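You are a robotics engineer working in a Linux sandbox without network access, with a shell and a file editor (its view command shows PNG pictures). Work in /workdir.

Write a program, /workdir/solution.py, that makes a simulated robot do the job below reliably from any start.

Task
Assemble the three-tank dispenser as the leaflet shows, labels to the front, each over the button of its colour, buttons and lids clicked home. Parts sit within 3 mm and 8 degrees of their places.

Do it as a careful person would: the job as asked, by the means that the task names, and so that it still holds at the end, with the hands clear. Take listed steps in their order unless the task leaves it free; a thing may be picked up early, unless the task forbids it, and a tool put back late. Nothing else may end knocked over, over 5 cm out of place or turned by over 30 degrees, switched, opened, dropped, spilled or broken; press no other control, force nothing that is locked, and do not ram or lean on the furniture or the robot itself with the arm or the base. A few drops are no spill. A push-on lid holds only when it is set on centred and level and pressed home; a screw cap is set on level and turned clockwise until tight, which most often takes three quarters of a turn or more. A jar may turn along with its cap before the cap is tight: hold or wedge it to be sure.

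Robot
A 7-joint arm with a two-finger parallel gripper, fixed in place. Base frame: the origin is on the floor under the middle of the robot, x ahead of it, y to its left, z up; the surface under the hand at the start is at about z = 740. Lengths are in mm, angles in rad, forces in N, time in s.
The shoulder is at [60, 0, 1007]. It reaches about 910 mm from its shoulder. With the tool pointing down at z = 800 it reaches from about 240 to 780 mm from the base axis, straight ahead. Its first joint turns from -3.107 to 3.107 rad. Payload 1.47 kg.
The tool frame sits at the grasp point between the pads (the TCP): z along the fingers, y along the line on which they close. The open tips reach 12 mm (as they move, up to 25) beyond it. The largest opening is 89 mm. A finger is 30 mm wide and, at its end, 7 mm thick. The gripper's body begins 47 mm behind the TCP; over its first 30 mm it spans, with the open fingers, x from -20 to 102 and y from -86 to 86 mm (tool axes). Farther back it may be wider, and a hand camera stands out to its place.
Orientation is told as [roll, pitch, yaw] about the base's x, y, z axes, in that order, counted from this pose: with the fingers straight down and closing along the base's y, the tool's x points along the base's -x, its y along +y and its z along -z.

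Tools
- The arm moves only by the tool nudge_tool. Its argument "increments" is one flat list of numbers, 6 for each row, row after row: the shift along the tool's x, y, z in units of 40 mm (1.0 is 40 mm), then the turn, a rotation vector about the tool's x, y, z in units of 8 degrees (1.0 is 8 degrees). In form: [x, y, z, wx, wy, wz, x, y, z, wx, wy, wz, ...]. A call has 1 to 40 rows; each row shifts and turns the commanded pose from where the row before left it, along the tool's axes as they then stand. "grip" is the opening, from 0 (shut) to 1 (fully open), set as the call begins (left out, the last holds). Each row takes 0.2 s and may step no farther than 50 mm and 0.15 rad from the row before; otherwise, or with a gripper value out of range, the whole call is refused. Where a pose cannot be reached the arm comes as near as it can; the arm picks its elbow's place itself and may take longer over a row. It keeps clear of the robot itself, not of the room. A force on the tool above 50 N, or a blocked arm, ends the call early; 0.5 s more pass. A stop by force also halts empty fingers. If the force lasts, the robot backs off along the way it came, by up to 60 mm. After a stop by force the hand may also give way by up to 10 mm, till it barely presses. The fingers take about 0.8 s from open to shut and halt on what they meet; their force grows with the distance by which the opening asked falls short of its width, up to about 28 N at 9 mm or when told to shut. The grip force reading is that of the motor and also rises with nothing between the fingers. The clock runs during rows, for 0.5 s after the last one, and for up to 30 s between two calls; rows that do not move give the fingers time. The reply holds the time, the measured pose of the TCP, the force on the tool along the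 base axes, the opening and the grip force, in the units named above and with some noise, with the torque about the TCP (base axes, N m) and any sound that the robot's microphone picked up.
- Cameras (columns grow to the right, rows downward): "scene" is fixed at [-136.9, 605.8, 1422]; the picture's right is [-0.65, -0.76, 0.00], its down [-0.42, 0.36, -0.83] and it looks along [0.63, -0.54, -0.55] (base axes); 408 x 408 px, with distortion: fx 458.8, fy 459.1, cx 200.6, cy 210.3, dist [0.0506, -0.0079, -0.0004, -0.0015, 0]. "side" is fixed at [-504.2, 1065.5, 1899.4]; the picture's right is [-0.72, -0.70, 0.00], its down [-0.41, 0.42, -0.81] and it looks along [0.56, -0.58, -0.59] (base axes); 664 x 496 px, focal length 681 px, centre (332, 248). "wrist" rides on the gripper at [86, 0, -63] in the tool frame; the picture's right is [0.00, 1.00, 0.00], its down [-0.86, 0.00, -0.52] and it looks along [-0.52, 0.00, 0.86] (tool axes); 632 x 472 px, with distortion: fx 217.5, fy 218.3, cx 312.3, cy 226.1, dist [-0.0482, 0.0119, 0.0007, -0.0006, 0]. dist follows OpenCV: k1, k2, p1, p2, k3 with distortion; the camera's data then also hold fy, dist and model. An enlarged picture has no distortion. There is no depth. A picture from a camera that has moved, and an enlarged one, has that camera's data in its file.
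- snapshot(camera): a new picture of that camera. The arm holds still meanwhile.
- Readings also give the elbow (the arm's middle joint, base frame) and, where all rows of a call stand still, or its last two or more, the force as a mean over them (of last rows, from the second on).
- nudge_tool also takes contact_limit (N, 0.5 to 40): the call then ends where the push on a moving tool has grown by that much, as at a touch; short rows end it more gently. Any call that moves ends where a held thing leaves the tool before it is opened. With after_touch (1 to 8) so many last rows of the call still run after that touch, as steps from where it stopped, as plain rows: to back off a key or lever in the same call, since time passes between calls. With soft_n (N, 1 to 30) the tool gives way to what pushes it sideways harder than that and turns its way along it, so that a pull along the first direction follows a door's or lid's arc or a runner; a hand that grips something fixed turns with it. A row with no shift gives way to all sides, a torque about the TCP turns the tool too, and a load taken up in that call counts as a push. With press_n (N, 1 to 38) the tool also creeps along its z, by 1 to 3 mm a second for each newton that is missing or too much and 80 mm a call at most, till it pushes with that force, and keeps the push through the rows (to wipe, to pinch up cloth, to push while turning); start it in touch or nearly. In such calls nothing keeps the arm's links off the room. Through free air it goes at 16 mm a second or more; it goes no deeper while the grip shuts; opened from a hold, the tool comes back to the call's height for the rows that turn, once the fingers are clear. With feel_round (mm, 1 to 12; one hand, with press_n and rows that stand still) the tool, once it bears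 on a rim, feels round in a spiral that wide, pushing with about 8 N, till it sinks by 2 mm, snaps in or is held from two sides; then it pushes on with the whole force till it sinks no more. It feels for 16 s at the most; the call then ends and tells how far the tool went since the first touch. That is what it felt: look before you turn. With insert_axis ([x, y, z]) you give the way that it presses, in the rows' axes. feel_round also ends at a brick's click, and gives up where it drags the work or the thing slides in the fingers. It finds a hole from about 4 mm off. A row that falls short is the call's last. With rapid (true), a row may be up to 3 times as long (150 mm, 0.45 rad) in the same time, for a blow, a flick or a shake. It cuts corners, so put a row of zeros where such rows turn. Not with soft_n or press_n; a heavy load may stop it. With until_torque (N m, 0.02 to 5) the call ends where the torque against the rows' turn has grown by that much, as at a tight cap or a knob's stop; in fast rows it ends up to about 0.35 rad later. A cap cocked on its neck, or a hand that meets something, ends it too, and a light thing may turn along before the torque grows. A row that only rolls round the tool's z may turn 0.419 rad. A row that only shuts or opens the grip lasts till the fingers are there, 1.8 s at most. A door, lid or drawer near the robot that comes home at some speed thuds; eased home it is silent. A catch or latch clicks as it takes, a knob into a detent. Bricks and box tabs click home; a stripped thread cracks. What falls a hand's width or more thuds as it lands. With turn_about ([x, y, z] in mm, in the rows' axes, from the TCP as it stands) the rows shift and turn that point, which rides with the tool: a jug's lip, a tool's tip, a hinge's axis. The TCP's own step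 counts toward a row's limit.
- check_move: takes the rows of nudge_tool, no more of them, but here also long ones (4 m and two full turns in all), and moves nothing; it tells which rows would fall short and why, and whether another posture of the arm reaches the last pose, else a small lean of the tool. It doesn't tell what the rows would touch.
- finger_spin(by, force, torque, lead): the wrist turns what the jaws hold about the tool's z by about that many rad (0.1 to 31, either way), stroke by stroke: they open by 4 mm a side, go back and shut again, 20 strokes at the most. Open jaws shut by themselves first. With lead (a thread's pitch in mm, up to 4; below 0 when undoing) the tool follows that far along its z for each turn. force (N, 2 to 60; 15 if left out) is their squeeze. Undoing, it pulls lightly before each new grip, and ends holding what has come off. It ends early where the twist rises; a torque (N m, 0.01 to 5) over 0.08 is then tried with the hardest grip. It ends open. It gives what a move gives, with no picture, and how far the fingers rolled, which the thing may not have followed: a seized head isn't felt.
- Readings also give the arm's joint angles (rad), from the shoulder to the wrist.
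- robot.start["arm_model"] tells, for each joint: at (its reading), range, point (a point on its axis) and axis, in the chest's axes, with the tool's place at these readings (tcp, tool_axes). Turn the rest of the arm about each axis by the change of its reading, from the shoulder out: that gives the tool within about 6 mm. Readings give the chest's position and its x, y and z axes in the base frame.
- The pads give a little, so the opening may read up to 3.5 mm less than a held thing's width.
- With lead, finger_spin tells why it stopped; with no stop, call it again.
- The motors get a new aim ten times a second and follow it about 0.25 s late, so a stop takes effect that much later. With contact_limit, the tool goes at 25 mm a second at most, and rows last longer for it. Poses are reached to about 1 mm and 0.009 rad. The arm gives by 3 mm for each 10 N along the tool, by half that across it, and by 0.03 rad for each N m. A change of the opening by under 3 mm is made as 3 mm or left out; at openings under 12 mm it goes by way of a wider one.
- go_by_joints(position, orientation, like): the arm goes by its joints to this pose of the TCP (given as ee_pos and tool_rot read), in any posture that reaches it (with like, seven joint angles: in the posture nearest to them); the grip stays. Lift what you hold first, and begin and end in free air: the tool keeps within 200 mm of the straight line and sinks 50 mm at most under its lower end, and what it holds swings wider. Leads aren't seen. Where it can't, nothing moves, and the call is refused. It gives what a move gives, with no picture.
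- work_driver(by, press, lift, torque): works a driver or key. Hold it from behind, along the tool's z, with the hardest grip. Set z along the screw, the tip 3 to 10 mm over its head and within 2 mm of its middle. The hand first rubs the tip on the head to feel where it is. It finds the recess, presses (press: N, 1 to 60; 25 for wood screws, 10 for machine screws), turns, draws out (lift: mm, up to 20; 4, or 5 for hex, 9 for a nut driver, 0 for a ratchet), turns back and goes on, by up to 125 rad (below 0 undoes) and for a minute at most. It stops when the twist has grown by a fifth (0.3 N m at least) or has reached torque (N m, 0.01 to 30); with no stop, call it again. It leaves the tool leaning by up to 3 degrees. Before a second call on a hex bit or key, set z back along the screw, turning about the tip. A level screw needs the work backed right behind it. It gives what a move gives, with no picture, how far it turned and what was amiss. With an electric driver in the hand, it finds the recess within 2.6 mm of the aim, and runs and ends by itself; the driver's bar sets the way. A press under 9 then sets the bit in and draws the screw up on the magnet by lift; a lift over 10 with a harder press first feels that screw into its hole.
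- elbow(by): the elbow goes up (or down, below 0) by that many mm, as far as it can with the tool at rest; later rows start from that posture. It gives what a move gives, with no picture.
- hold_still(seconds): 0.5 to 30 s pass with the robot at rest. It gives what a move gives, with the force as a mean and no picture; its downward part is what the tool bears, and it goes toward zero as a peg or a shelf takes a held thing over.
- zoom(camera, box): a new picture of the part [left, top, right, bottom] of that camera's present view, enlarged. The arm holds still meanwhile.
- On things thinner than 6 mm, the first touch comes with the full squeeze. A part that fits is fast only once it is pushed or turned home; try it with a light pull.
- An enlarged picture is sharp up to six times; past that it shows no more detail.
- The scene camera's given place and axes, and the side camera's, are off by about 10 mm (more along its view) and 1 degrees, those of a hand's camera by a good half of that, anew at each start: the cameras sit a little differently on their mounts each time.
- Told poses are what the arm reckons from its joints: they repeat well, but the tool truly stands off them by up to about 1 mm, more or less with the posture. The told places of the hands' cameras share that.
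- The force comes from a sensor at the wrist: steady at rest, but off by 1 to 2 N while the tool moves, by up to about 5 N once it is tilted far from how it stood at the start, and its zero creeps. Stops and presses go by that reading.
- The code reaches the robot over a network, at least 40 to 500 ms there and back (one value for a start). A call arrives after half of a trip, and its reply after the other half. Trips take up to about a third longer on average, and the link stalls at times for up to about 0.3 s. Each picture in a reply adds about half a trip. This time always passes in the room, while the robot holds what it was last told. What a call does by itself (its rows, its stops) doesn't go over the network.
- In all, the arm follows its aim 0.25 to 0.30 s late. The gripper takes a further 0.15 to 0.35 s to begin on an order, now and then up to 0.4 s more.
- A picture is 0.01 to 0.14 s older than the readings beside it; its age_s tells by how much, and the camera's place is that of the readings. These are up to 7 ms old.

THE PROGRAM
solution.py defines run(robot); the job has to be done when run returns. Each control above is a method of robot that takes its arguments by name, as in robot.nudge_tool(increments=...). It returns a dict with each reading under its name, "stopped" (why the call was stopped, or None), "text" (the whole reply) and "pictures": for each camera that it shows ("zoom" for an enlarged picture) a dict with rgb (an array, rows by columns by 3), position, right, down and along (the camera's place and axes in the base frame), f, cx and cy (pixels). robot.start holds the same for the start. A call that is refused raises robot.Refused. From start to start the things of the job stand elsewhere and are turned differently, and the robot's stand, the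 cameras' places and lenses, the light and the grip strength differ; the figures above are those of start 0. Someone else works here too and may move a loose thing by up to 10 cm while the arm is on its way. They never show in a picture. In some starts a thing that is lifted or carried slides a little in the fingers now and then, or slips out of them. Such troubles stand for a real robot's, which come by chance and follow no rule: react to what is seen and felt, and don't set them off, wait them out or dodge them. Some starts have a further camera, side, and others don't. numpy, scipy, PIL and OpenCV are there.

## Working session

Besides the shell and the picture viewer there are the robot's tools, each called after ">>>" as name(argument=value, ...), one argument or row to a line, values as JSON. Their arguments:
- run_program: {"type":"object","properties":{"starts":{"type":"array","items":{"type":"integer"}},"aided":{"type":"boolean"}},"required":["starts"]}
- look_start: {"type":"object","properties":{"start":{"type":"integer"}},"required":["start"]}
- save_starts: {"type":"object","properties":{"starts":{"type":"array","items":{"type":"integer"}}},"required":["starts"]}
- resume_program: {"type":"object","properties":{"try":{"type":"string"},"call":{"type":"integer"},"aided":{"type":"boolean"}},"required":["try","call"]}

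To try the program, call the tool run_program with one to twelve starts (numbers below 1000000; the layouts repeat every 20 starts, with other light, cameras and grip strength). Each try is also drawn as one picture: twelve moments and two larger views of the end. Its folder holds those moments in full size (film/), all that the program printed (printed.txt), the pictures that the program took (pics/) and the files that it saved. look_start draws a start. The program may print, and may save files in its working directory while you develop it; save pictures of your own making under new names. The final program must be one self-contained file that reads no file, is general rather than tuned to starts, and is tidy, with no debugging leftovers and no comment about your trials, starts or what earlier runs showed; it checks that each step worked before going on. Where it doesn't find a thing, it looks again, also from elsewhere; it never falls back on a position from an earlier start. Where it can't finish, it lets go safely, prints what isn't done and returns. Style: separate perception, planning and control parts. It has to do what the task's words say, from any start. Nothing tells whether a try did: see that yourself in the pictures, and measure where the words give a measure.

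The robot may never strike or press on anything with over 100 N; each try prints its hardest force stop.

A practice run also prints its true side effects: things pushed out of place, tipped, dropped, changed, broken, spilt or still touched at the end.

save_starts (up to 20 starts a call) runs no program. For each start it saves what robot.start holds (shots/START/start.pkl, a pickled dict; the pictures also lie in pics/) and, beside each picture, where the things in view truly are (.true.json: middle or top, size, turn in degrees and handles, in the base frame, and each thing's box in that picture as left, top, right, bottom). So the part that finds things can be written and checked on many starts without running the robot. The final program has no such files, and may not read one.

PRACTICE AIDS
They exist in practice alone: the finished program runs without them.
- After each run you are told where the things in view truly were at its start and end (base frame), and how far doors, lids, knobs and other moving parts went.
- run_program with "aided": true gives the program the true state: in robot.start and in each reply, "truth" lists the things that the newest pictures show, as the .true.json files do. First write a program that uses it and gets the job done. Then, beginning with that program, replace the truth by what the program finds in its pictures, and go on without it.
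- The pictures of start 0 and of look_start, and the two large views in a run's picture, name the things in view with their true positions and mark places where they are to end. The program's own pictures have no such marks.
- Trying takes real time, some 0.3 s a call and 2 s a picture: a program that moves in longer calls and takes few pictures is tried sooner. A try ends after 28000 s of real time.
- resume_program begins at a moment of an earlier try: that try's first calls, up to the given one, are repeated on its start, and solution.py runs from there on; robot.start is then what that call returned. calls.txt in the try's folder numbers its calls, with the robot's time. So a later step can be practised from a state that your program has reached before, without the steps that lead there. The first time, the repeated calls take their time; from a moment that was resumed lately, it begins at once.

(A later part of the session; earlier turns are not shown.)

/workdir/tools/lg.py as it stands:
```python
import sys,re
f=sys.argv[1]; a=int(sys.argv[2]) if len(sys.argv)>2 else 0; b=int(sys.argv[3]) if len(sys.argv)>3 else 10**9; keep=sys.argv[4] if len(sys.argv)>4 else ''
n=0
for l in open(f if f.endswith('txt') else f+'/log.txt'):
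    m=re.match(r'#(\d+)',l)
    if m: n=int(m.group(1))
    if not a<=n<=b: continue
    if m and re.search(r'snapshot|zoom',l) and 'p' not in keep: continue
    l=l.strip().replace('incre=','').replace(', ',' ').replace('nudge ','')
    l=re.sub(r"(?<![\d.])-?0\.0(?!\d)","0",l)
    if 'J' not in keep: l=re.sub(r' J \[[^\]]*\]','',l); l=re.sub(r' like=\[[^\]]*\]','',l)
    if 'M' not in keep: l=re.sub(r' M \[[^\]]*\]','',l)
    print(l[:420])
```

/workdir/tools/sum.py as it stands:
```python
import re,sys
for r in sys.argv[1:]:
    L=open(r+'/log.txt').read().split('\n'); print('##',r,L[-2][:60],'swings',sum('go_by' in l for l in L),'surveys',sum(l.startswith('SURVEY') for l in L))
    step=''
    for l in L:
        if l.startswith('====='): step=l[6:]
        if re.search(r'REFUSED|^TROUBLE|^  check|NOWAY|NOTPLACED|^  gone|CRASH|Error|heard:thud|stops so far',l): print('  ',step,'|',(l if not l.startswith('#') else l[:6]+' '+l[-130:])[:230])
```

```bash
cd /workdir; python3 tools/sum.py runs/021_start*; python3 tools/lg.py runs/021_start0 40 70 J | cut -c1-300; echo; grep -n "^#4[0-9] \|^#5[0-9] " runs/020_start0/log.txt | cut -c1-200 | head
```

```text
## runs/021_start0 END real 52 cpu 5 swings 2 surveys 0
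    | #56 nu 07, -0.63, 0.97, -2.72] stopped in row 1: the force on the tool passed its limit at 99 N (the  stops so far:1, the hardest at 99 N
    | #57 nu .47, 2.32] M [0.0, -0.01, -0.01] gap 0.0 22.6 J [1.98, -0.54, -1.9, 2.07, -0.63, 0.97, -2.72]  stops so far:1, the hardest at 99 N
    | #58 nu  0.96, 2.11] M [0.04, -0.03, 0.0] gap 9.5 0.1 J [1.98, -0.54, -1.9, 2.07, -0.63, 0.97, -2.73]  stops so far:1, the hardest at 99 N
    | #59 nu , -0.2, 0.0] M [0.04, 0.04, 0.0] gap 10.0 0.1 J [1.94, -0.52, -1.86, 2.06, -0.6, 1.01, -2.74]  stops so far:1, the hardest at 99 N
## runs/021_start7 END real 1652 cpu 242 swings 22 surveys 8
   button 2 | TROUBLE button 2 stopped in row 15: the held thing left the tool; the commanded pose is now the measured one
   button 2 | TROUBLE button 2 the button is not in its place
   button 2 | TROUBLE button 2 the tray has to go back in first
   ring 1 | TROUBLE ring 1 the ring is no longer where it was
   ring 1 |   check would fall short: row 3, 4, 5, 6, 7, 8, 9, 10, 11, 12, 13, 14, 15, 16, 17, 18, 19, 20, 21, 22, 23, 24, 25, 26, 27 (row 3: the arm is stretched; short by 36.0 mm and 0.0 rad; another posture of the arm reaches the last pose
   ring 1 |   NOWAY [  74.69  486.78 1095.77] True
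   ring 1 |   check would fall short: row 3, 4, 5, 6, 7, 8, 9, 10, 11, 12, 13, 14, 15, 16, 17, 18, 19, 20, 21, 22, 23, 24, 25 (row 3: the arm is stretched; short by 36.0 mm and 0.0 rad; another posture of the arm reaches the last pose)
   ring 1 |   NOWAY [ 262.4   434.08 1033.45] True
   ring 1 |   check would fall short: row 3, 4, 5, 6, 7, 8, 9, 10, 11, 12, 13, 14, 15, 16, 17, 18, 19, 20, 21, 22, 23, 24, 25 (row 3: the arm is stretched; short by 69.0 mm and 0.0 rad; another posture of the arm reaches the last pose)
   ring 1 |   NOWAY [ 148.69  470.65 1033.45] True
   ring 1 |   check would fall short: row 3, 4, 5, 6, 7, 8, 9, 10, 11, 12, 13, 14, 15, 16, 17, 18, 19, 20, 21, 22, 23, 24 (row 3: the arm is stretched; short by 69.0 mm and 0.0 rad; another posture of the arm reaches the last pose)
   ring 1 |   NOWAY [ 399.    338.35 1033.45] True
   ring 1 | #754 n 1.47, 0.82, 1.17, 1.54] stopped in row 23: the force on the tool passed its limit at 68 N (the stops so far:1, the hardest at 68 N
   ring 1 | TROUBLE ring 1 stopped in row 23: the force on the tool passed its limit at 68 N (the readings are from after the stop); the commanded pose is now the measured one
   ring 1 | #755 n 7, 0.67, 1.71] M [-0.16, -0.05, 0.0] gap 88.9 0.0 J [1.2, 0.7, -0.77, 1.47, 0.82, 1.17, 1.54]  stops so far:1, the hardest at 68 N
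   ring 1 | #756 n  0.67, 1.71] M [-0.16, -0.04, -0.01] gap 88.9 0.1 J [1.2, 0.7, -0.77, 1.47, 0.82, 1.17, 1.54]  stops so far:1, the hardest at 68 N
   ring 1 | #757 n 7, 0.67, 1.74] M [-0.17, -0.06, 0.0] gap 88.9 0.2 J [1.2, 0.7, -0.77, 1.47, 0.82, 1.17, 1.54]  stops so far:1, the hardest at 68 N
   ring 1 | #759 n  0.7, 2.1] M [-0.2, 0.12, -0.06] gap 88.9 0.0 J [2.32, -0.28, -0.53, 2.04, -0.66, 1.11, 1.23]  stops so far:1, the hardest at 68 N
   ring 1 | #763 n , 0.8, 1.9] M [-0.2, 0.09, -0.07] gap 88.9 0.1 J [2.04, -0.91, -0.52, 2.42, -0.85, 1.24, 1.0]  stops so far:1, the hardest at 68 N
   ring 1 | #767 n 0.7, 2.1] M [-0.22, 0.11, -0.06] gap 88.9 0.1 J [1.74, -1.28, -0.72, 2.42, -0.96, 1.36, 0.48]  stops so far:1, the hardest at 68 N
   ring 1 | #771 n , 0.6, 2.1] M [-0.2, 0.08, -0.06] gap 88.9 0.0 J [1.71, -1.36, -0.96, 2.04, -1.07, 1.45, 0.0]  stops so far:1, the hardest at 68 N
   ring 1 | #775 n .8, 2.0] M [-0.22, 0.08, -0.08] gap 88.9 0.1 J [2.02, -1.28, -1.17, 1.25, -1.12, 1.57, -0.49]  stops so far:1, the hardest at 68 N
   ring 1 | #779 n 0.8, 1.7] M [-0.11, -0.06, -0.01] gap 88.9 0.1 J [3.03, -0.95, -1.27, 1.76, -0.9, 1.71, 0.17]  stops so far:1, the hardest at 68 N
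   ring 1 | #780 g 3, 0.9, 1.8] M [-0.13, -0.03, 0.0] gap 88.9 0.0 J [1.27, 0.0, -0.14, 1.85, -0.0, 1.29, -0.49]  stops so far:1, the hardest at 68 N
   ring 1 | #782 n 0.2, 0.5, 2.1] M [-0.2, 0.1, -0.06] gap 88.9 0.0 J [0.84, 0.04, -0.44, 1.83, 0.3, 0.8, -0.55]  stops so far:1, the hardest at 68 N
   ring 1 | #786 n  0.4, 2.0] M [-0.15, 0.08, -0.05] gap 88.9 0.0 J [0.96, -0.1, -0.23, 1.99, 0.01, 0.71, -0.07]  stops so far:1, the hardest at 68 N
   ring 1 | #790 n  0.4, 2.1] M [-0.18, 0.07, -0.07] gap 88.9 0.0 J [1.09, -0.01, 0.01, 1.88, -0.23, 0.77, 0.45]  stops so far:1, the hardest at 68 N
   ring 1 | #794 n  0.7, 1.9] M [-0.09, -0.08, -0.01] gap 88.9 0.0 J [0.92, 0.72, 0.06, 1.3, -0.04, 1.13, -2.42]  stops so far:1, the hardest at 68 N
   ring 1 | #795 n , 0.5, 1.78] M [-0.08, -0.06, 0.0] gap 46.4 0.0 J [0.92, 0.72, 0.06, 1.3, -0.04, 1.13, -2.42]  stops so far:1, the hardest at 68 N
   ring 1 | #797 n  0.5, 2.1] M [-0.07, -0.07, -0.01] gap 46.4 0.1 J [0.91, 0.78, 0.06, 1.36, -0.05, 1.0, -2.42]  stops so far:1, the hardest at 68 N
   ring 1 | #799 n , 0.6, 2.0] M [-0.09, -0.08, 0.01] gap 46.4 0.1 J [0.91, 0.78, 0.06, 1.36, -0.05, 1.0, -2.42]  stops so far:1, the hardest at 68 N
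   ring 1 | #800 n , 0.6, 1.9] M [-0.08, -0.08, 0.0] gap 46.4 0.1 J [0.92, 0.85, 0.04, 1.37, -0.04, 0.92, -2.43]  stops so far:1, the hardest at 68 N
   ring 1 | #802 n .61, 2.06] M [-0.09, -0.08, 0.0] gap 28.4 27.9 J [0.92, 0.85, 0.04, 1.37, -0.04, 0.92, -2.43]  stops so far:1, the hardest at 68 N
   ring 1 | #805 n , 0.6, 1.6] M [-0.09, -0.1, 0.0] gap 27.9 28.3 J [-0.17, 0.3, 0.91, 1.97, -0.29, 1.01, -3.05]  stops so far:1, the hardest at 68 N
   ring 1 | #807 n 6, 0.6, 1.7] M [-0.07, -0.1, 0.0] gap 27.9 27.7 J [-0.16, 0.32, 0.9, 1.95, -0.3, 1.03, -3.05]  stops so far:1, the hardest at 68 N
   ring 1 | #808 n  0.52, 1.61] M [-0.05, -0.1, 0.0] gap 27.9 27.5 J [-0.16, 0.32, 0.9, 1.95, -0.3, 1.03, -3.05]  stops so far:1, the hardest at 68 N
   ring 1 | #809 n 0.8, 1.9] M [-0.11, -0.09, 0.0] gap 27.9 28.2 J [-0.15, 0.34, 0.89, 1.96, -0.32, 1.01, -3.04]  stops so far:1, the hardest at 68 N
   ring 1 | #810 n 97, -0.33, 0.99, -3.03] stopped in row 6: the force on the tool changed by as much as was aske stops so far:1, the hardest at 68 N
   ring 1 | #811 n 79, 2.02] M [-0.06, -0.09, 0.0] gap 30.8 27.3 J [-0.14, 0.36, 0.88, 1.97, -0.34, 0.98, -3.02]  stops so far:1, the hardest at 68 N
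   ring 1 | #812 n 65, 1.75] M [-0.07, -0.1, 0.01] gap 30.8 27.4 J [-0.13, 0.37, 0.87, 1.98, -0.34, 0.98, -3.02]  stops so far:1, the hardest at 68 N
   ring 1 | #813 n 4, 1.73] M [-0.08, -0.09, 0.01] gap 30.8 27.4 J [-0.13, 0.37, 0.87, 1.98, -0.35, 0.97, -3.02]  stops so far:1, the hardest at 68 N
   ring 1 | #814 n 62, 2.0] M [-0.06, -0.11, 0.01] gap 30.8 27.7 J [-0.13, 0.38, 0.87, 1.98, -0.35, 0.96, -3.01]  stops so far:1, the hardest at 68 N
   ring 1 | #815 n 2, 6.79] M [-0.07, -0.07, 0.01] gap 30.8 27.4 J [-0.13, 0.38, 0.87, 1.98, -0.36, 0.96, -3.01]  stops so far:1, the hardest at 68 N
   ring 1 | #816 n 8, 10.54] M [-0.06, -0.07, 0.0] gap 30.8 28.3 J [-0.13, 0.38, 0.87, 1.98, -0.36, 0.96, -3.01]  stops so far:1, the hardest at 68 N
   ring 1 | #817 n , 16.39] M [-0.07, -0.01, 0.01] gap 30.8 28.0 J [-0.13, 0.38, 0.87, 1.98, -0.36, 0.96, -3.01]  stops so far:1, the hardest at 68 N
   ring 1 | #818 n , 5.91] M [-0.06, -0.12, -0.01] gap 30.8 27.5 J [-0.13, 0.37, 0.87, 1.99, -0.36, 0.95, -3.01]  stops so far:1, the hardest at 68 N
   ring 1 | #819 n 42, 4.38] M [-0.05, -0.14, 0.0] gap 30.8 27.8 J [-0.13, 0.37, 0.87, 1.99, -0.35, 0.96, -3.01]  stops so far:1, the hardest at 68 N
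   ring 1 | #820 n 4, 9.84] M [-0.09, -0.07, 0.01] gap 30.8 27.7 J [-0.13, 0.37, 0.87, 1.99, -0.36, 0.96, -3.01]  stops so far:1, the hardest at 68 N
   ring 1 | #821 n 8, 13.72] M [-0.09, -0.05, 0.0] gap 30.8 27.7 J [-0.13, 0.37, 0.87, 1.99, -0.36, 0.95, -3.01]  stops so far:1, the hardest at 68 N
   ring 1 | #822 n , 19.26] M [-0.09, -0.03, 0.02] gap 30.8 28.0 J [-0.13, 0.37, 0.87, 1.99, -0.36, 0.95, -3.01]  stops so far:1, the hardest at 68 N
   ring 1 | #823 n 3, 6.36] M [-0.04, -0.13, -0.02] gap 30.8 28.1 J [-0.14, 0.37, 0.87, 2.0, -0.35, 0.94, -3.01]  stops so far:1, the hardest at 68 N
   ring 1 | #824 n 76, 4.2] M [-0.06, -0.15, -0.02] gap 30.8 27.8 J [-0.14, 0.37, 0.87, 2.0, -0.35, 0.94, -3.01]  stops so far:1, the hardest at 68 N
   ring 1 | #825 n .69, 10.47] M [-0.1, -0.08, 0.0] gap 30.8 27.6 J [-0.13, 0.37, 0.87, 2.0, -0.35, 0.95, -3.01]  stops so far:1, the hardest at 68 N
   ring 1 | #826 n .51, 7.02] M [-0.07, -0.11, 0.0] gap 30.8 27.8 J [-0.14, 0.37, 0.87, 2.0, -0.35, 0.95, -3.01]  stops so far:1, the hardest at 68 N
   ring 1 | #827 n  1.92, 4.45] M [0.0, -0.13, 0.0] gap 30.8 27.4 J [-0.14, 0.37, 0.87, 2.0, -0.35, 0.94, -3.01]  stops so far:1, the hardest at 68 N
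   ring 1 | #828 n 88, 8.82] M [-0.06, -0.09, 0.01] gap 30.8 27.9 J [-0.14, 0.37, 0.87, 2.0, -0.35, 0.95, -3.01]  stops so far:1, the hardest at 68 N
   ring 1 | #829 n .37, 6.45] M [-0.04, -0.13, 0.0] gap 30.8 27.7 J [-0.14, 0.37, 0.87, 2.0, -0.35, 0.94, -3.01]  stops so far:1, the hardest at 68 N
   ring 1 | #830 n 8, 4.51] M [-0.02, -0.13, -0.01] gap 30.8 27.7 J [-0.14, 0.37, 0.87, 2.0, -0.35, 0.94, -3.01]  stops so far:1, the hardest at 68 N
   ring 1 | #831 n .6, 8.94] M [-0.08, -0.07, 0.01] gap 30.8 27.8 J [-0.14, 0.37, 0.87, 2.0, -0.35, 0.95, -3.01]  stops so far:1, the hardest at 68 N
   ring 1 | #832 n 03, 7.21] M [-0.06, -0.09, 0.01] gap 30.8 27.7 J [-0.14, 0.37, 0.87, 2.0, -0.35, 0.95, -3.01]  stops so far:1, the hardest at 68 N
   ring 1 | #833 n 7, 3.77] M [-0.06, -0.14, -0.01] gap 30.8 28.3 J [-0.14, 0.37, 0.87, 2.0, -0.35, 0.95, -3.01]  stops so far:1, the hardest at 68 N
   ring 1 | #834 n .15, 8.21] M [-0.05, -0.09, 0.0] gap 30.8 28.3 J [-0.14, 0.37, 0.87, 2.0, -0.35, 0.95, -3.01]  stops so far:1, the hardest at 68 N
   ring 1 | #835 n 6, 14.65] M [-0.09, -0.02, 0.02] gap 30.8 27.5 J [-0.13, 0.37, 0.87, 2.0, -0.36, 0.95, -3.01]  stops so far:1, the hardest at 68 N
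   ring 1 | #836 n 87, 19.98] M [-0.09, 0.03, 0.02] gap 30.8 27.7 J [-0.14, 0.37, 0.87, 2.0, -0.36, 0.94, -3.01]  stops so far:1, the hardest at 68 N
   ring 1 | #837 n .49, 6.94] M [-0.07, -0.09, 0.0] gap 30.8 28.1 J [-0.14, 0.37, 0.87, 2.0, -0.35, 0.94, -3.01]  stops so far:1, the hardest at 68 N
   ring 1 | #838 n .91, 4.79] M [-0.06, -0.15, 0.0] gap 30.8 28.2 J [-0.14, 0.37, 0.87, 2.0, -0.35, 0.94, -3.01]  stops so far:1, the hardest at 68 N
   ring 1 | #839 n .1, 10.63] M [-0.09, -0.06, 0.0] gap 30.8 27.6 J [-0.14, 0.37, 0.87, 2.0, -0.35, 0.95, -3.01]  stops so far:1, the hardest at 68 N
   ring 1 | #840 n 3, 14.24] M [-0.08, -0.03, 0.02] gap 30.8 28.3 J [-0.14, 0.36, 0.87, 2.0, -0.35, 0.94, -3.01]  stops so far:1, the hardest at 68 N
   ring 1 | #841 n 63, 5.42] M [-0.09, -0.13, 0.01] gap 30.8 28.1 J [-0.14, 0.36, 0.87, 2.0, -0.35, 0.94, -3.01]  stops so far:1, the hardest at 68 N
   ring 1 | #842 n 81, 5.1] M [-0.08, -0.12, -0.02] gap 30.8 27.7 J [-0.14, 0.36, 0.87, 2.0, -0.35, 0.94, -3.01]  stops so far:1, the hardest at 68 N
   ring 1 | #843 n 56, 8.97] M [-0.1, -0.08, -0.01] gap 30.8 27.9 J [-0.14, 0.36, 0.87, 2.0, -0.35, 0.94, -3.01]  stops so far:1, the hardest at 68 N
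   ring 1 | #844 n 9, 14.43] M [-0.13, -0.02, 0.03] gap 30.8 27.8 J [-0.14, 0.36, 0.87, 2.0, -0.36, 0.93, -3.01]  stops so far:1, the hardest at 68 N
   ring 1 | #845 n 7, 19.77] M [-0.11, 0.02, 0.01] gap 30.8 27.9 J [-0.14, 0.36, 0.87, 2.01, -0.35, 0.93, -3.01]  stops so far:1, the hardest at 68 N
   ring 1 | #846 n , 6.76] M [-0.06, -0.08, -0.01] gap 30.8 27.8 J [-0.14, 0.36, 0.87, 2.01, -0.35, 0.93, -3.01]  stops so far:1, the hardest at 68 N
   ring 1 | #847 n 1, 4.5] M [-0.08, -0.14, -0.01] gap 30.8 28.2 J [-0.14, 0.36, 0.87, 2.01, -0.35, 0.93, -3.01]  stops so far:1, the hardest at 68 N
   ring 1 | #848 n , 10.45] M [-0.11, -0.08, 0.01] gap 30.8 28.1 J [-0.14, 0.36, 0.87, 2.01, -0.35, 0.93, -3.01]  stops so far:1, the hardest at 68 N
   ring 1 | #849 n 9, 14.2] M [-0.11, -0.03, 0.02] gap 30.8 28.1 J [-0.14, 0.36, 0.87, 2.01, -0.35, 0.92, -3.01]  stops so far:1, the hardest at 68 N
   ring 1 | #850 n 5, 19.59] M [-0.11, 0.01, 0.01] gap 30.8 27.5 J [-0.14, 0.36, 0.87, 2.01, -0.35, 0.92, -3.01]  stops so far:1, the hardest at 68 N
   ring 1 | #851 n 8, 24.38] M [-0.12, 0.04, 0.02] gap 30.8 27.5 J [-0.15, 0.36, 0.88, 2.02, -0.35, 0.92, -3.01]  stops so far:1, the hardest at 68 N
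   ring 1 | #852 n , 8.32] M [-0.08, -0.07, -0.01] gap 30.8 28.1 J [-0.15, 0.35, 0.88, 2.02, -0.35, 0.91, -3.02]  stops so far:1, the hardest at 68 N
   ring 1 | #853 n 9, 4.8] M [-0.08, -0.15, -0.01] gap 30.8 27.5 J [-0.15, 0.35, 0.88, 2.02, -0.35, 0.91, -3.01]  stops so far:1, the hardest at 68 N
   ring 1 | #854 n , 10.16] M [-0.09, -0.09, 0.01] gap 30.8 27.8 J [-0.15, 0.35, 0.88, 2.02, -0.35, 0.91, -3.01]  stops so far:1, the hardest at 68 N
   ring 1 | #855 n 56, 15.59] M [-0.1, -0.02, 0.0] gap 30.8 28.1 J [-0.15, 0.35, 0.88, 2.02, -0.35, 0.91, -3.02]  stops so far:1, the hardest at 68 N
   ring 1 | #856 n 7, 21.51] M [-0.13, 0.04, 0.01] gap 30.8 27.7 J [-0.15, 0.35, 0.88, 2.02, -0.35, 0.91, -3.02]  stops so far:1, the hardest at 68 N
   ring 1 | #857 n 25, 7.38] M [-0.08, -0.08, 0.0] gap 30.8 27.6 J [-0.15, 0.35, 0.88, 2.02, -0.35, 0.91, -3.02]  stops so far:1, the hardest at 68 N
   ring 1 | #858 n , 5.08] M [-0.09, -0.13, -0.01] gap 30.8 27.5 J [-0.15, 0.35, 0.88, 2.03, -0.35, 0.91, -3.02]  stops so far:1, the hardest at 68 N
   ring 1 | #859 n 4, 3.03] M [-0.1, -0.12, -0.01] gap 30.8 27.8 J [-0.15, 0.35, 0.88, 2.02, -0.35, 0.91, -3.02]  stops so far:1, the hardest at 68 N
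   ring 1 | #860 n 3, 7.37] M [-0.09, -0.06, 0.01] gap 30.8 27.5 J [-0.15, 0.35, 0.88, 2.02, -0.35, 0.91, -3.02]  stops so far:1, the hardest at 68 N
   ring 1 | #861 n 9, 12.42] M [-0.11, -0.04, 0.02] gap 30.8 27.7 J [-0.15, 0.35, 0.88, 2.02, -0.35, 0.9, -3.02]  stops so far:1, the hardest at 68 N
   ring 1 | #862 n .97, 4.72] M [-0.1, -0.12, 0.01] gap 30.8 27.7 J [-0.16, 0.35, 0.88, 2.03, -0.35, 0.9, -3.02]  stops so far:1, the hardest at 68 N
   ring 1 | #863 n 0.74, 2.96] M [-0.11, -0.11, 0.0] gap 40.7 0.0 J [-0.16, 0.34, 0.88, 2.03, -0.35, 0.9, -3.02]  stops so far:1, the hardest at 68 N
   ring 1 | #865 n .8, 2.3] M [-0.14, -0.08, -0.03] gap 40.7 0.0 J [-1.01, 0.24, 1.72, 2.15, -0.29, 0.91, -3.06]  stops so far:1, the hardest at 68 N
   ring 2 | #868 n , 0.7, 1.9] M [-0.1, -0.13, 0.0] gap 40.7 0.1 J [-0.49, -0.27, 1.49, 1.85, 0.28, 1.33, -1.81]  stops so far:1, the hardest at 68 N
   ring 2 | #869 g  [-0.8, 0.7, 2.0] M [-0.1, -0.12, 0.0] gap 40.7 0.0 J [0.9, 0.0, 0.24, 1.85, 0.0, 1.29, -1.6]  stops so far:1, the hardest at 68 N
   ring 2 | #871 n 0.9, 2.0] M [-0.09, -0.04, -0.03] gap 40.7 0.1 J [1.02, 0.58, -0.27, 1.56, -0.12, 0.88, 1.13]  stops so far:1, the hardest at 68 N
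   ring 2 | #872 n .92, 2.08] M [-0.1, -0.04, -0.04] gap 46.0 0.0 J [1.02, 0.58, -0.27, 1.56, -0.12, 0.88, 1.13]  stops so far:1, the hardest at 68 N
   ring 2 | #874 n 1.0, 2.1] M [-0.12, -0.05, -0.03] gap 46.0 0.0 J [1.01, 0.68, -0.26, 1.61, -0.12, 0.74, 1.16]  stops so far:1, the hardest at 68 N
   ring 2 | #876 n 1.1, 2.0] M [-0.13, -0.04, -0.04] gap 46.0 0.0 J [1.01, 0.68, -0.26, 1.61, -0.12, 0.74, 1.16]  stops so far:1, the hardest at 68 N
< truncated lines 105-230 >
...M [-0.12, -0.15, -0.02] gap 26.0 0.0 J [1.32, 0.17, -0.7, 1.85, 0.13, 1.16, 2.92]  stops so far:1, the hardest at 68 N
   lid 1 | #1057  .7, 1.9] M [-0.12, -0.13, -0.04] gap 26.0 0.1 J [1.35, -0.12, -0.66, 1.93, -0.07, 1.17, 3.06]  stops so far:1, the hardest at 68 N
   lid 2 | #1060   0.5, 1.8] M [-0.08, -0.16, -0.01] gap 26.0 0.0 J [0.96, 0.35, -0.79, 1.97, 0.31, 0.94, 2.45]  stops so far:1, the hardest at 68 N
   lid 2 | #1061  .71, 1.69] M [-0.09, -0.16, -0.02] gap 31.9 0.1 J [0.96, 0.35, -0.79, 1.98, 0.31, 0.93, 2.45]  stops so far:1, the hardest at 68 N
   lid 2 | #1063  0, 0.7, 1.8] M [-0.1, -0.17, -0.02] gap 31.9 0.2 J [0.9, 0.46, -0.72, 2.02, 0.41, 0.81, 2.38]  stops so far:1, the hardest at 68 N
   lid 2 | #1065  , 0.8, 1.8] M [-0.11, -0.16, -0.01] gap 31.9 0.1 J [0.9, 0.45, -0.72, 2.02, 0.41, 0.81, 2.38]  stops so far:1, the hardest at 68 N
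   lid 2 | #1066  , 0.6, 1.7] M [-0.09, -0.15, -0.01] gap 31.9 0.0 J [0.85, 0.55, -0.65, 2.03, 0.5, 0.72, 2.33]  stops so far:1, the hardest at 68 N
   lid 2 | #1067  9, 0.7, 1.6] M [-0.1, -0.14, -0.01] gap 31.9 0.1 J [0.85, 0.55, -0.65, 2.03, 0.5, 0.72, 2.33]  stops so far:1, the hardest at 68 N
   lid 2 | #1069  .69, 1.73] M [-0.08, -0.12, -0.01] gap 17.6 28.0 J [0.85, 0.55, -0.65, 2.03, 0.5, 0.72, 2.34]  stops so far:1, the hardest at 68 N
   lid 2 | #1072   0.6, 1.6] M [-0.09, -0.13, -0.02] gap 17.6 27.6 J [1.14, 0.22, -0.7, 1.74, 0.15, 1.24, 2.77]  stops so far:1, the hardest at 68 N
   lid 2 | #1074  0.6, 1.5] M [-0.08, -0.09, -0.02] gap 17.6 27.6 J [1.19, 0.23, -0.76, 1.73, 0.17, 1.25, 2.76]  stops so far:1, the hardest at 68 N
   lid 2 | #1075  59, 1.53] M [-0.08, -0.12, -0.02] gap 17.6 27.7 J [1.19, 0.23, -0.76, 1.73, 0.17, 1.25, 2.76]  stops so far:1, the hardest at 68 N
   lid 2 | #1076  0.7, 1.7] M [-0.09, -0.13, -0.01] gap 17.6 27.9 J [1.19, 0.24, -0.75, 1.75, 0.17, 1.22, 2.76]  stops so far:1, the hardest at 68 N
   lid 2 | #1077  0.6, 1.7] M [-0.08, -0.13, -0.01] gap 17.6 27.8 J [1.19, 0.24, -0.75, 1.75, 0.17, 1.22, 2.76]  stops so far:1, the hardest at 68 N
   lid 2 | #1078  0.6, 1.6] M [-0.08, -0.15, -0.01] gap 17.6 27.0 J [1.18, 0.26, -0.75, 1.73, 0.18, 1.24, 2.76]  stops so far:1, the hardest at 68 N
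   lid 2 | #1079   0.6, 1.8] M [-0.1, -0.13, -0.01] gap 17.6 28.3 J [1.18, 0.25, -0.75, 1.74, 0.18, 1.23, 2.75]  stops so far:1, the hardest at 68 N
   lid 2 | #1080   1.76, 0.19, 1.2, 2.75] stopped in row 7: the force on the tool changed by as much as was aske stops so far:1, the hardest at 68 N
   lid 2 | #1081  .45, 6.49] M [-0.07, -0.12, -0.01] gap 17.6 28.0 J [1.18, 0.25, -0.75, 1.77, 0.18, 1.2, 2.76]  stops so far:1, the hardest at 68 N
   lid 2 | #1082  .15, 10.96] M [-0.08, -0.11, 0.0] gap 17.6 28.3 J [1.18, 0.25, -0.74, 1.77, 0.18, 1.19, 2.76]  stops so far:1, the hardest at 68 N
   lid 2 | #1083  .28, 15.77] M [-0.1, -0.02, 0.01] gap 17.6 27.9 J [1.18, 0.25, -0.74, 1.77, 0.18, 1.19, 2.75]  stops so far:1, the hardest at 68 N
   lid 2 | #1084  M [-0.09, -0.01, 0.06] gap 17.6 27.9 J [1.18, 0.25, -0.74, 1.77, 0.18, 1.18, 2.75]  heard:snap stops so far:1, the hardest at 68 N
   lid 2 | #1085  07, 5.78] M [-0.11, -0.14, -0.02] gap 17.6 27.8 J [1.18, 0.24, -0.74, 1.78, 0.18, 1.18, 2.76]  stops so far:1, the hardest at 68 N
   lid 2 | #1086  22, 4.14] M [-0.08, -0.18, -0.02] gap 17.6 27.6 J [1.18, 0.24, -0.74, 1.78, 0.18, 1.18, 2.76]  stops so far:1, the hardest at 68 N
   lid 2 | #1087  .21, 4.53] M [-0.09, -0.08, -0.01] gap 25.5 0.0 J [1.18, 0.24, -0.74, 1.78, 0.18, 1.18, 2.76]  stops so far:1, the hardest at 68 N
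   lid 2 | #1089   0.8, 2.1] M [-0.15, -0.07, -0.03] gap 26.0 0.0 J [1.24, -0.05, -0.73, 1.86, 0.0, 1.18, 2.86]  stops so far:1, the hardest at 68 N
   tray 1 | #1092  9, 0.7, 2.0] M [-0.08, -0.14, -0.02] gap 26.0 0.1 J [1.24, 0.02, -0.6, 2.24, 0.01, 0.88, 3.0]  stops so far:1, the hardest at 68 N
   button 0 | #1095   0.8, 2.0] M [-0.13, -0.1, -0.04] gap 26.0 0.1 J [-0.11, -0.16, 0.92, 2.33, 0.17, 0.78, 3.06]  stops so far:1, the hardest at 68 N
   button 1 | #1098   0.5, 2.0] M [-0.11, -0.09, -0.03] gap 26.0 0.0 J [-0.16, -0.12, 0.79, 2.31, 0.14, 0.78, 2.9]  stops so far:1, the hardest at 68 N
   button 2 | #1101  0.7, 2.2] M [-0.12, -0.09, -0.04] gap 26.0 0.0 J [-0.22, -0.03, 0.68, 2.24, 0.08, 0.79, 2.77]  stops so far:1, the hardest at 68 N
   tank 0 | #1104   0.5, 1.6] M [-0.08, -0.13, -0.02] gap 26.0 0.1 J [-0.55, -0.16, 1.3, 1.86, 0.16, 1.33, 3.06]  stops so far:1, the hardest at 68 N
   tank 1 | #1107  0.5, 1.8] M [-0.07, -0.15, -0.02] gap 26.0 0.1 J [-0.62, -0.09, 1.23, 1.85, 0.08, 1.32, 2.95]  stops so far:1, the hardest at 68 N
   tank 2 | #1110  0.4, 1.9] M [-0.05, -0.14, -0.02] gap 26.0 0.0 J [-0.65, 0.07, 1.18, 1.78, -0.07, 1.33, 2.91]  stops so far:1, the hardest at 68 N
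   tank 2 | #1112   0.4, 2.1] M [-0.05, -0.1, -0.02] gap 26.0 0.1 J [-0.63, 0.08, 1.17, 1.68, -0.08, 1.43, 2.91]  stops so far:1, the hardest at 68 N
   tank 2 | #1113  41, 1.98] M [-0.05, -0.13, -0.01] gap 42.9 0.1 J [-0.63, 0.08, 1.17, 1.68, -0.08, 1.43, 2.91]  stops so far:1, the hardest at 68 N
   tank 2 | #1115  , 0.2, 2.0] M [-0.01, -0.17, -0.02] gap 42.9 0.0 J [-0.36, 0.3, 1.0, 1.76, -0.27, 1.22, 3.06]  stops so far:1, the hardest at 68 N
   tank 2 | #1116  , 0.1, 1.9] M [-0.01, -0.14, -0.02] gap 42.9 0.0 J [-0.36, 0.3, 1.0, 1.76, -0.27, 1.22, 3.06]  stops so far:1, the hardest at 68 N
   tank 2 | #1117  0.4, 2.1] M [-0.06, -0.14, -0.02] gap 42.9 0.1 J [-0.36, 0.31, 0.99, 1.75, -0.27, 1.24, 3.05]  stops so far:1, the hardest at 68 N
   tank 2 | #1118   0.1, 2.0] M [-0.01, -0.15, -0.02] gap 42.9 0.1 J [-0.36, 0.3, 0.99, 1.76, -0.27, 1.23, 3.06]  stops so far:1, the hardest at 68 N
   tank 2 | #1119  .33, 1.92] M [-0.05, -0.13, -0.01] gap 42.9 0.0 J [-0.36, 0.3, 0.99, 1.76, -0.27, 1.23, 3.06]  stops so far:1, the hardest at 68 N
   tank 2 | #1120  1.77, -0.28, 1.2, 3.07] stopped in row 7: the force on the tool changed by as much as was aske stops so far:1, the hardest at 68 N
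   tank 2 | #1121  0.31, 7.16] M [-0.06, -0.02, 0.01] gap 42.9 0.1 J [-0.35, 0.31, 0.98, 1.77, -0.28, 1.2, 3.07]  stops so far:1, the hardest at 68 N
   tank 2 | #1122  -0.14, 11.67] M [-0.09, 0.03, 0.0] gap 43.6 0.7 J [-0.35, 0.31, 0.98, 1.78, -0.28, 1.2, 3.06]  stops so far:1, the hardest at 68 N
   tank 2 | #1123  .07, 15.38] M [-0.15, -0.05, 0.0] gap 52.4 3.6 J [-0.35, 0.31, 0.98, 1.78, -0.28, 1.19, 3.06]  stops so far:1, the hardest at 68 N
   tank 2 | #1124   -2.16, 19.69] M [-0.3, 0.2, 0.04] gap 39.2 3.4 J [-0.35, 0.3, 0.98, 1.78, -0.28, 1.19, 3.06]  stops so far:1, the hardest at 68 N
   tank 2 | #1125  .51, 25.99] M [-0.25, 0.05, -0.01] gap 42.9 5.4 J [-0.35, 0.3, 0.98, 1.79, -0.28, 1.18, 3.06]  stops so far:1, the hardest at 68 N
   tank 2 | #1126  .78, -0.27, 1.19, 3.06] stopped in row 3: the held thing left the tool; the commanded pose is  stops so far:1, the hardest at 68 N
   tank 2 | TROUBLE tank 2 stopped in row 3: the held thing left the tool; the commanded pose is now the measured one
   tank 2 | #1127  -1.08, 6.52] M [-0.11, -0.03, 0.0] gap 39.6 0.1 J [-0.34, 0.3, 0.97, 1.78, -0.27, 1.19, 3.06]  stops so far:1, the hardest at 68 N
   tank 2 | #1128  0.3, 2.03] M [-0.05, -0.12, -0.02] gap 49.5 0.1 J [-0.34, 0.3, 0.97, 1.78, -0.27, 1.19, 3.06]  stops so far:1, the hardest at 68 N
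   tank 2 | #1130  , 0.3, 1.9] M [-0.06, -0.09, -0.03] gap 49.5 0.0 J [-0.54, -0.02, 1.01, 2.0, 0.08, 1.01, 2.8]  stops so far:1, the hardest at 68 N
   tank 2 | #1132   0.4, 2.0] M [-0.08, -0.11, -0.04] gap 49.5 0.1 J [-0.53, -0.06, 0.99, 1.92, 0.1, 1.12, 2.78]  stops so far:1, the hardest at 68 N
   tank 2 | #1133  .5, 2.08] M [-0.11, -0.09, -0.04] gap 42.9 0.0 J [-0.53, -0.06, 0.99, 1.93, 0.11, 1.12, 2.77]  stops so far:1, the hardest at 68 N
   tank 2 | #1135   0.5, 2.1] M [-0.09, -0.12, -0.01] gap 42.9 0.0 J [-0.36, 0.3, 0.99, 1.76, -0.26, 1.22, 3.05]  stops so far:1, the hardest at 68 N
   tank 2 | #1136   0.3, 2.0] M [-0.05, -0.13, -0.02] gap 42.9 0.1 J [-0.36, 0.3, 0.99, 1.76, -0.26, 1.22, 3.05]  stops so far:1, the hardest at 68 N
   tank 2 | #1137   0.5, 1.8] M [-0.07, -0.16, -0.02] gap 42.9 0.0 J [-0.35, 0.3, 0.98, 1.76, -0.27, 1.23, 3.06]  stops so far:1, the hardest at 68 N
   tank 2 | #1138  0.45, 1.8] M [-0.06, -0.15, -0.02] gap 42.9 0.2 J [-0.35, 0.3, 0.99, 1.76, -0.27, 1.23, 3.06]  stops so far:1, the hardest at 68 N
   tank 2 | #1139  1.78, -0.28, 1.2, 3.06] stopped in row 7: the force on the tool changed by as much as was aske stops so far:1, the hardest at 68 N
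   tank 2 | #1140  0.68, 6.81] M [-0.01, 0.01, -0.02] gap 42.9 1.2 J [-0.35, 0.31, 0.97, 1.78, -0.27, 1.2, 3.06]  stops so far:1, the hardest at 68 N
   tank 2 | #1141  0.13, 11.98] M [-0.04, 0.1, -0.01] gap 43.1 1.3 J [-0.34, 0.31, 0.97, 1.78, -0.28, 1.2, 3.06]  stops so far:1, the hardest at 68 N
   tank 2 | #1142  1.37, 17.18] M [-0.09, 0.2, -0.02] gap 43.6 2.6 J [-0.34, 0.31, 0.97, 1.78, -0.28, 1.2, 3.06]  stops so far:1, the hardest at 68 N
   tank 2 | #1143  .96, 20.36] M [-0.29, 0.21, -0.06] gap 39.2 3.3 J [-0.35, 0.3, 0.97, 1.78, -0.27, 1.19, 3.05]  stops so far:1, the hardest at 68 N
   tank 2 | #1144  .51, 25.35] M [-0.21, 0.15, -0.05] gap 42.5 4.3 J [-0.34, 0.31, 0.97, 1.78, -0.28, 1.2, 3.06]  stops so far:1, the hardest at 68 N
   tank 2 | #1145  0.89, 27.8] M [-0.28, 0.13, -0.04] gap 42.9 5.4 J [-0.34, 0.3, 0.97, 1.78, -0.28, 1.19, 3.06]  stops so far:1, the hardest at 68 N
   tank 2 | #1146  0.49, 27.61] M [-0.22, 0.27, -0.1] gap 36.3 8.5 J [-0.34, 0.3, 0.97, 1.79, -0.27, 1.18, 3.06]  stops so far:1, the hardest at 68 N
   tank 2 | #1147  -0.8, 30.31] M [-0.4, 0.2, -0.04] gap 41.6 6.1 J [-0.34, 0.29, 0.96, 1.79, -0.27, 1.18, 3.06]  stops so far:1, the hardest at 68 N
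   tank 2 | #1148  .85, 9.26] M [-0.11, 0.03, -0.02] gap 39.2 0.1 J [-0.34, 0.29, 0.96, 1.79, -0.26, 1.18, 3.05]  stops so far:1, the hardest at 68 N
   tank 2 | #1149  .79, -0.26, 1.18, 3.05] stopped in row 3: the held thing left the tool; the commanded pose is  stops so far:1, the hardest at 68 N
   tank 2 | TROUBLE tank 2 stopped in row 3: the held thing left the tool; the commanded pose is now the measured one
   tank 2 | #1150  .4, 2.39] M [-0.08, -0.11, -0.02] gap 42.9 0.1 J [-0.34, 0.29, 0.96, 1.79, -0.26, 1.18, 3.05]  stops so far:1, the hardest at 68 N
   tank 2 | #1151  51, 2.04] M [-0.06, -0.14, -0.01] gap 52.8 0.0 J [-0.34, 0.29, 0.96, 1.79, -0.26, 1.18, 3.05]  stops so far:1, the hardest at 68 N
   tank 2 | #1153  , 0.6, 2.0] M [-0.13, -0.1, -0.04] gap 52.8 0.0 J [-0.52, -0.03, 0.99, 2.0, 0.08, 1.02, 2.79]  stops so far:1, the hardest at 68 N
   lid 0 | #1156  0.6, 2.1] M [-0.11, -0.08, -0.03] gap 52.8 0.0 J [-0.39, -0.26, 1.09, 1.93, 0.26, 1.19, 2.98]  stops so far:1, the hardest at 68 N
   lid 1 | #1159  0.6, 2.0] M [-0.11, -0.09, -0.05] gap 52.8 0.0 J [-0.46, -0.18, 1.02, 1.92, 0.21, 1.18, 2.86]  stops so far:1, the hardest at 68 N
   lid 2 | #1162   0.7, 1.9] M [-0.14, -0.09, -0.05] gap 52.8 0.0 J [-0.52, -0.05, 0.97, 1.86, 0.1, 1.18, 2.78]  stops so far:1, the hardest at 68 N
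   lid 2 | #1164  .63, 1.89] M [-0.13, -0.08, -0.04] gap 52.8 0.0 J [-0.52, -0.06, 0.97, 1.86, 0.1, 1.18, 2.78]  stops so far:1, the hardest at 68 N
   lid 2 | #1165  0.6, 1.88] M [-0.11, -0.09, -0.04] gap 62.7 0.0 J [-0.52, -0.06, 0.97, 1.86, 0.1, 1.18, 2.78]  stops so far:1, the hardest at 68 N
#41 [45.4 232.7 92.7 -24.6 -26.0 75.8 15] -> 64.7 [552.5 -99.8 1010.6] [0 5.1 99.5] F [0 0.1 -0.1] gap 88.8 0.1 J [0.77 0.11 -0.97 1.85 0 1.2 1.2]
#44 [-5.9 -41.4 -0.5 15.7 0 -179.3 27] -> 71.7 [536.5 -36.3 1010.1] [-0.2 5.3 -80.6] F [-0.2 -0.1 -0.2] gap 88.8 0.1 J [0.55 0.03 -0.67 1.88 0.11 1.26 -1.9]
#47 [-9.9 -62.8 -0.9 7.0 0 -79.7 13] -> 76.0 [496.9 -93.2 1010.0] [0.2 5.0 -0.6] F [0 0.2 -0.1] gap 88.8 0.2 J [1.37 -0.34 -1.4 1.92 -0.34 1.38 -3.06]
#50 [47.8 90.0 20.6 0 -17.0 0 7] -> 79.0 [444.7 -2.4 988.1] [-0.1 -12.0 -0.6] F [0.1 -0.3 -0.3] gap 88.8 0.2 J [1.01 -0.74 -0.84 2.44 -0.66 1.11 -2.6]
#52 [0 0 0 0 0 0 1] grip=0 -> 82.4 [444.6 -2.4 988.1] [-0.1 -12.0 -0.6] F [0.01 -0.3 -0.24] gap 0 21.9 J [1.01 -0.74 -0.84 2.44 -0.66 1.11 -2.61]
#54 [-94.0 -12.3 113.6 0 12.0 -0.4 7] -> 84.9 [550.3 -15.4 886.8] [0.1 0 -0.2] F [-0.2 0.1 0] gap 0 23.2 J [1.93 -0.5 -1.85 2.06 -0.57 1.02 -2.76]
#55 [0 0 37.0 0 0 0 10] conta=5.0 -> 87.4 [551.0 -15.5 862.7] [0.1 -0.1 -0.3] F [-0.1 0.2 0.7] gap 0 22.8 J [1.98 -0.54 -1.9 2.08 -0.62 0.97 -2.73] stopped in row 9: the force on the tool changed by as much as was aske
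#56 [0 0 2.0 0 0 0 3] -> 88.3 [551.8 -15.1 862.6] [0.1 -0.1 -0.2] F [-1.4 -0.5 2.2] gap 0 23.0 J [1.98 -0.54 -1.9 2.07 -0.63 0.97 -2.72] stopped in row 1: the force on the tool passed its limit at 99 N (the  stops so far:1 the hardest at 99 N
#57 [0 0 0 0 0 0 2] -> 89.5 [551.8 -15.1 862.6] [0.1 -0.1 -0.2] F [-1.41 -0.47 2.32] gap 0 22.6 J [1.98 -0.54 -1.9 2.07 -0.63 0.97 -2.72]  stops so far:1 the hardest at 99 N
#58 [0 0 0 0 0 0 1] grip=0.11 -> 90.9 [551.8 -14.6 863.4] [0.1 -0.1 -0.2] F [-0.81 0.96 2.11] gap 9.5 0.1 J [1.98 -0.54 -1.9 2.07 -0.63 0.97 -2.73]  stops so far:1 the hardest at 99 N
#59 [0 0 -17.3 0 0 0 1] -> 92.0 [551.2 -15.4 879.3] [0 -0.1 -0.2] F [0.3 -0.2 0] gap 10.0 0.1 J [1.94 -0.52 -1.86 2.06 -0.6 1.01 -2.74]  stops so far:1 the hardest at 99 N
END real 52 cpu 5

30:#41 nudge incre=[-5.9, -41.4, -0.5, 15.7, -0.0, -179.3, 27] -> 61.8 [536.6, -35.7, 1010.8] [0.3, 5.2, -80.5] F [-0.1, 0.0, -0.3] M [0.0, -0.02, -0.01] gap 88.8 0.0 J [0.06, 0.02, -0.18, 1.89, 0.1, 
31:#42 zoom [158, 65, 517, 333] T valve [444.0, -61.0, 770.0] rel [-31.5, -96.7, 238.4] yaw -110.0 tilt 0 
32:#44 nudge incre=[-9.9, -62.8, -0.9, 7.0, -0.0, -79.7, 13] -> 67.8 [497.1, -92.7, 1009.7] [0.2, 4.9, -0.5] F [0.1, -0.1, 0.0] M [0.01, 0.02, -0.01] gap 88.8 0.0 J [-1.61, 0.74, 1.8, 1.89, -0.68, 1.5
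33:#45 zoom [226, 135, 467, 315] T valve [444.0, -61.0, 770.0] rel [32.8, 30.5, 243.5] yaw -110.0 tilt 0 
34:#47 nudge incre=[47.8, 90.0, 20.6, 0.0, -17.0, -0.0, 7] -> 70.8 [444.2, -2.3, 988.3] [0.2, -12.2, -0.6] F [0.3, -0.3, -0.3] M [0.06, 0.03, 0.01] gap 88.8 0.0 J [-1.93, 0.92, 2.19, 2.42, -0.84, 1.26
35:#48 zoom [161, 132, 390, 303] T valve [444.0, -61.0, 770.0] rel [45.7, -59.3, 213.3] yaw -110.0 tilt 0 
36:#49 nudge incre=[0.0, 0.0, 0.0, 0.0, 0.0, 0.0, 1] grip=0.0 -> 74.1 [444.3, -2.3, 988.1] [0.2, -12.1, -0.6] F [0.26, -0.3, -0.28] M [0.06, 0.02, 0.01] gap 0.0 22.4 J [-1.92, 0.92, 2.19, 2.42, -0.84,
37:#51 nudge incre=[-94.1, -12.2, 113.7, -0.0, 12.0, -0.4, 7] -> 76.8 [550.6, -14.0, 886.6] [0.2, 0.0, -0.2] F [-0.1, 0.0, 0.0] M [0.02, -0.02, 0.01] gap 0.0 22.4 J [-1.28, 0.75, 1.46, 2.03, -0.82, 1.
38:#52 nudge incre=[0.0, 0.0, 37.0, 0.0, 0.0, -0.0, 10] conta=5.0 -> 79.4 [550.7, -14.2, 862.7] [0.2, 0.0, -0.2] F [-0.2, -0.1, 0.3] M [0.03, 0.0, 0.01] gap 0.0 22.5 J [-1.25, 0.77, 1.41, 2.05, -0.86,
39:#53 nudge incre=[0.0, -0.0, 2.0, 0.0, 0.0, 0.0, 3] -> 80.8 [550.9, -14.2, 862.7] [0.2, -0.1, -0.2] F [-1.7, -0.58, 4.17] M [0.01, 0.02, 0.0] gap 0.0 23.0 J [-1.25, 0.77, 1.41, 2.05, -0.86, 1.12, -2
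```

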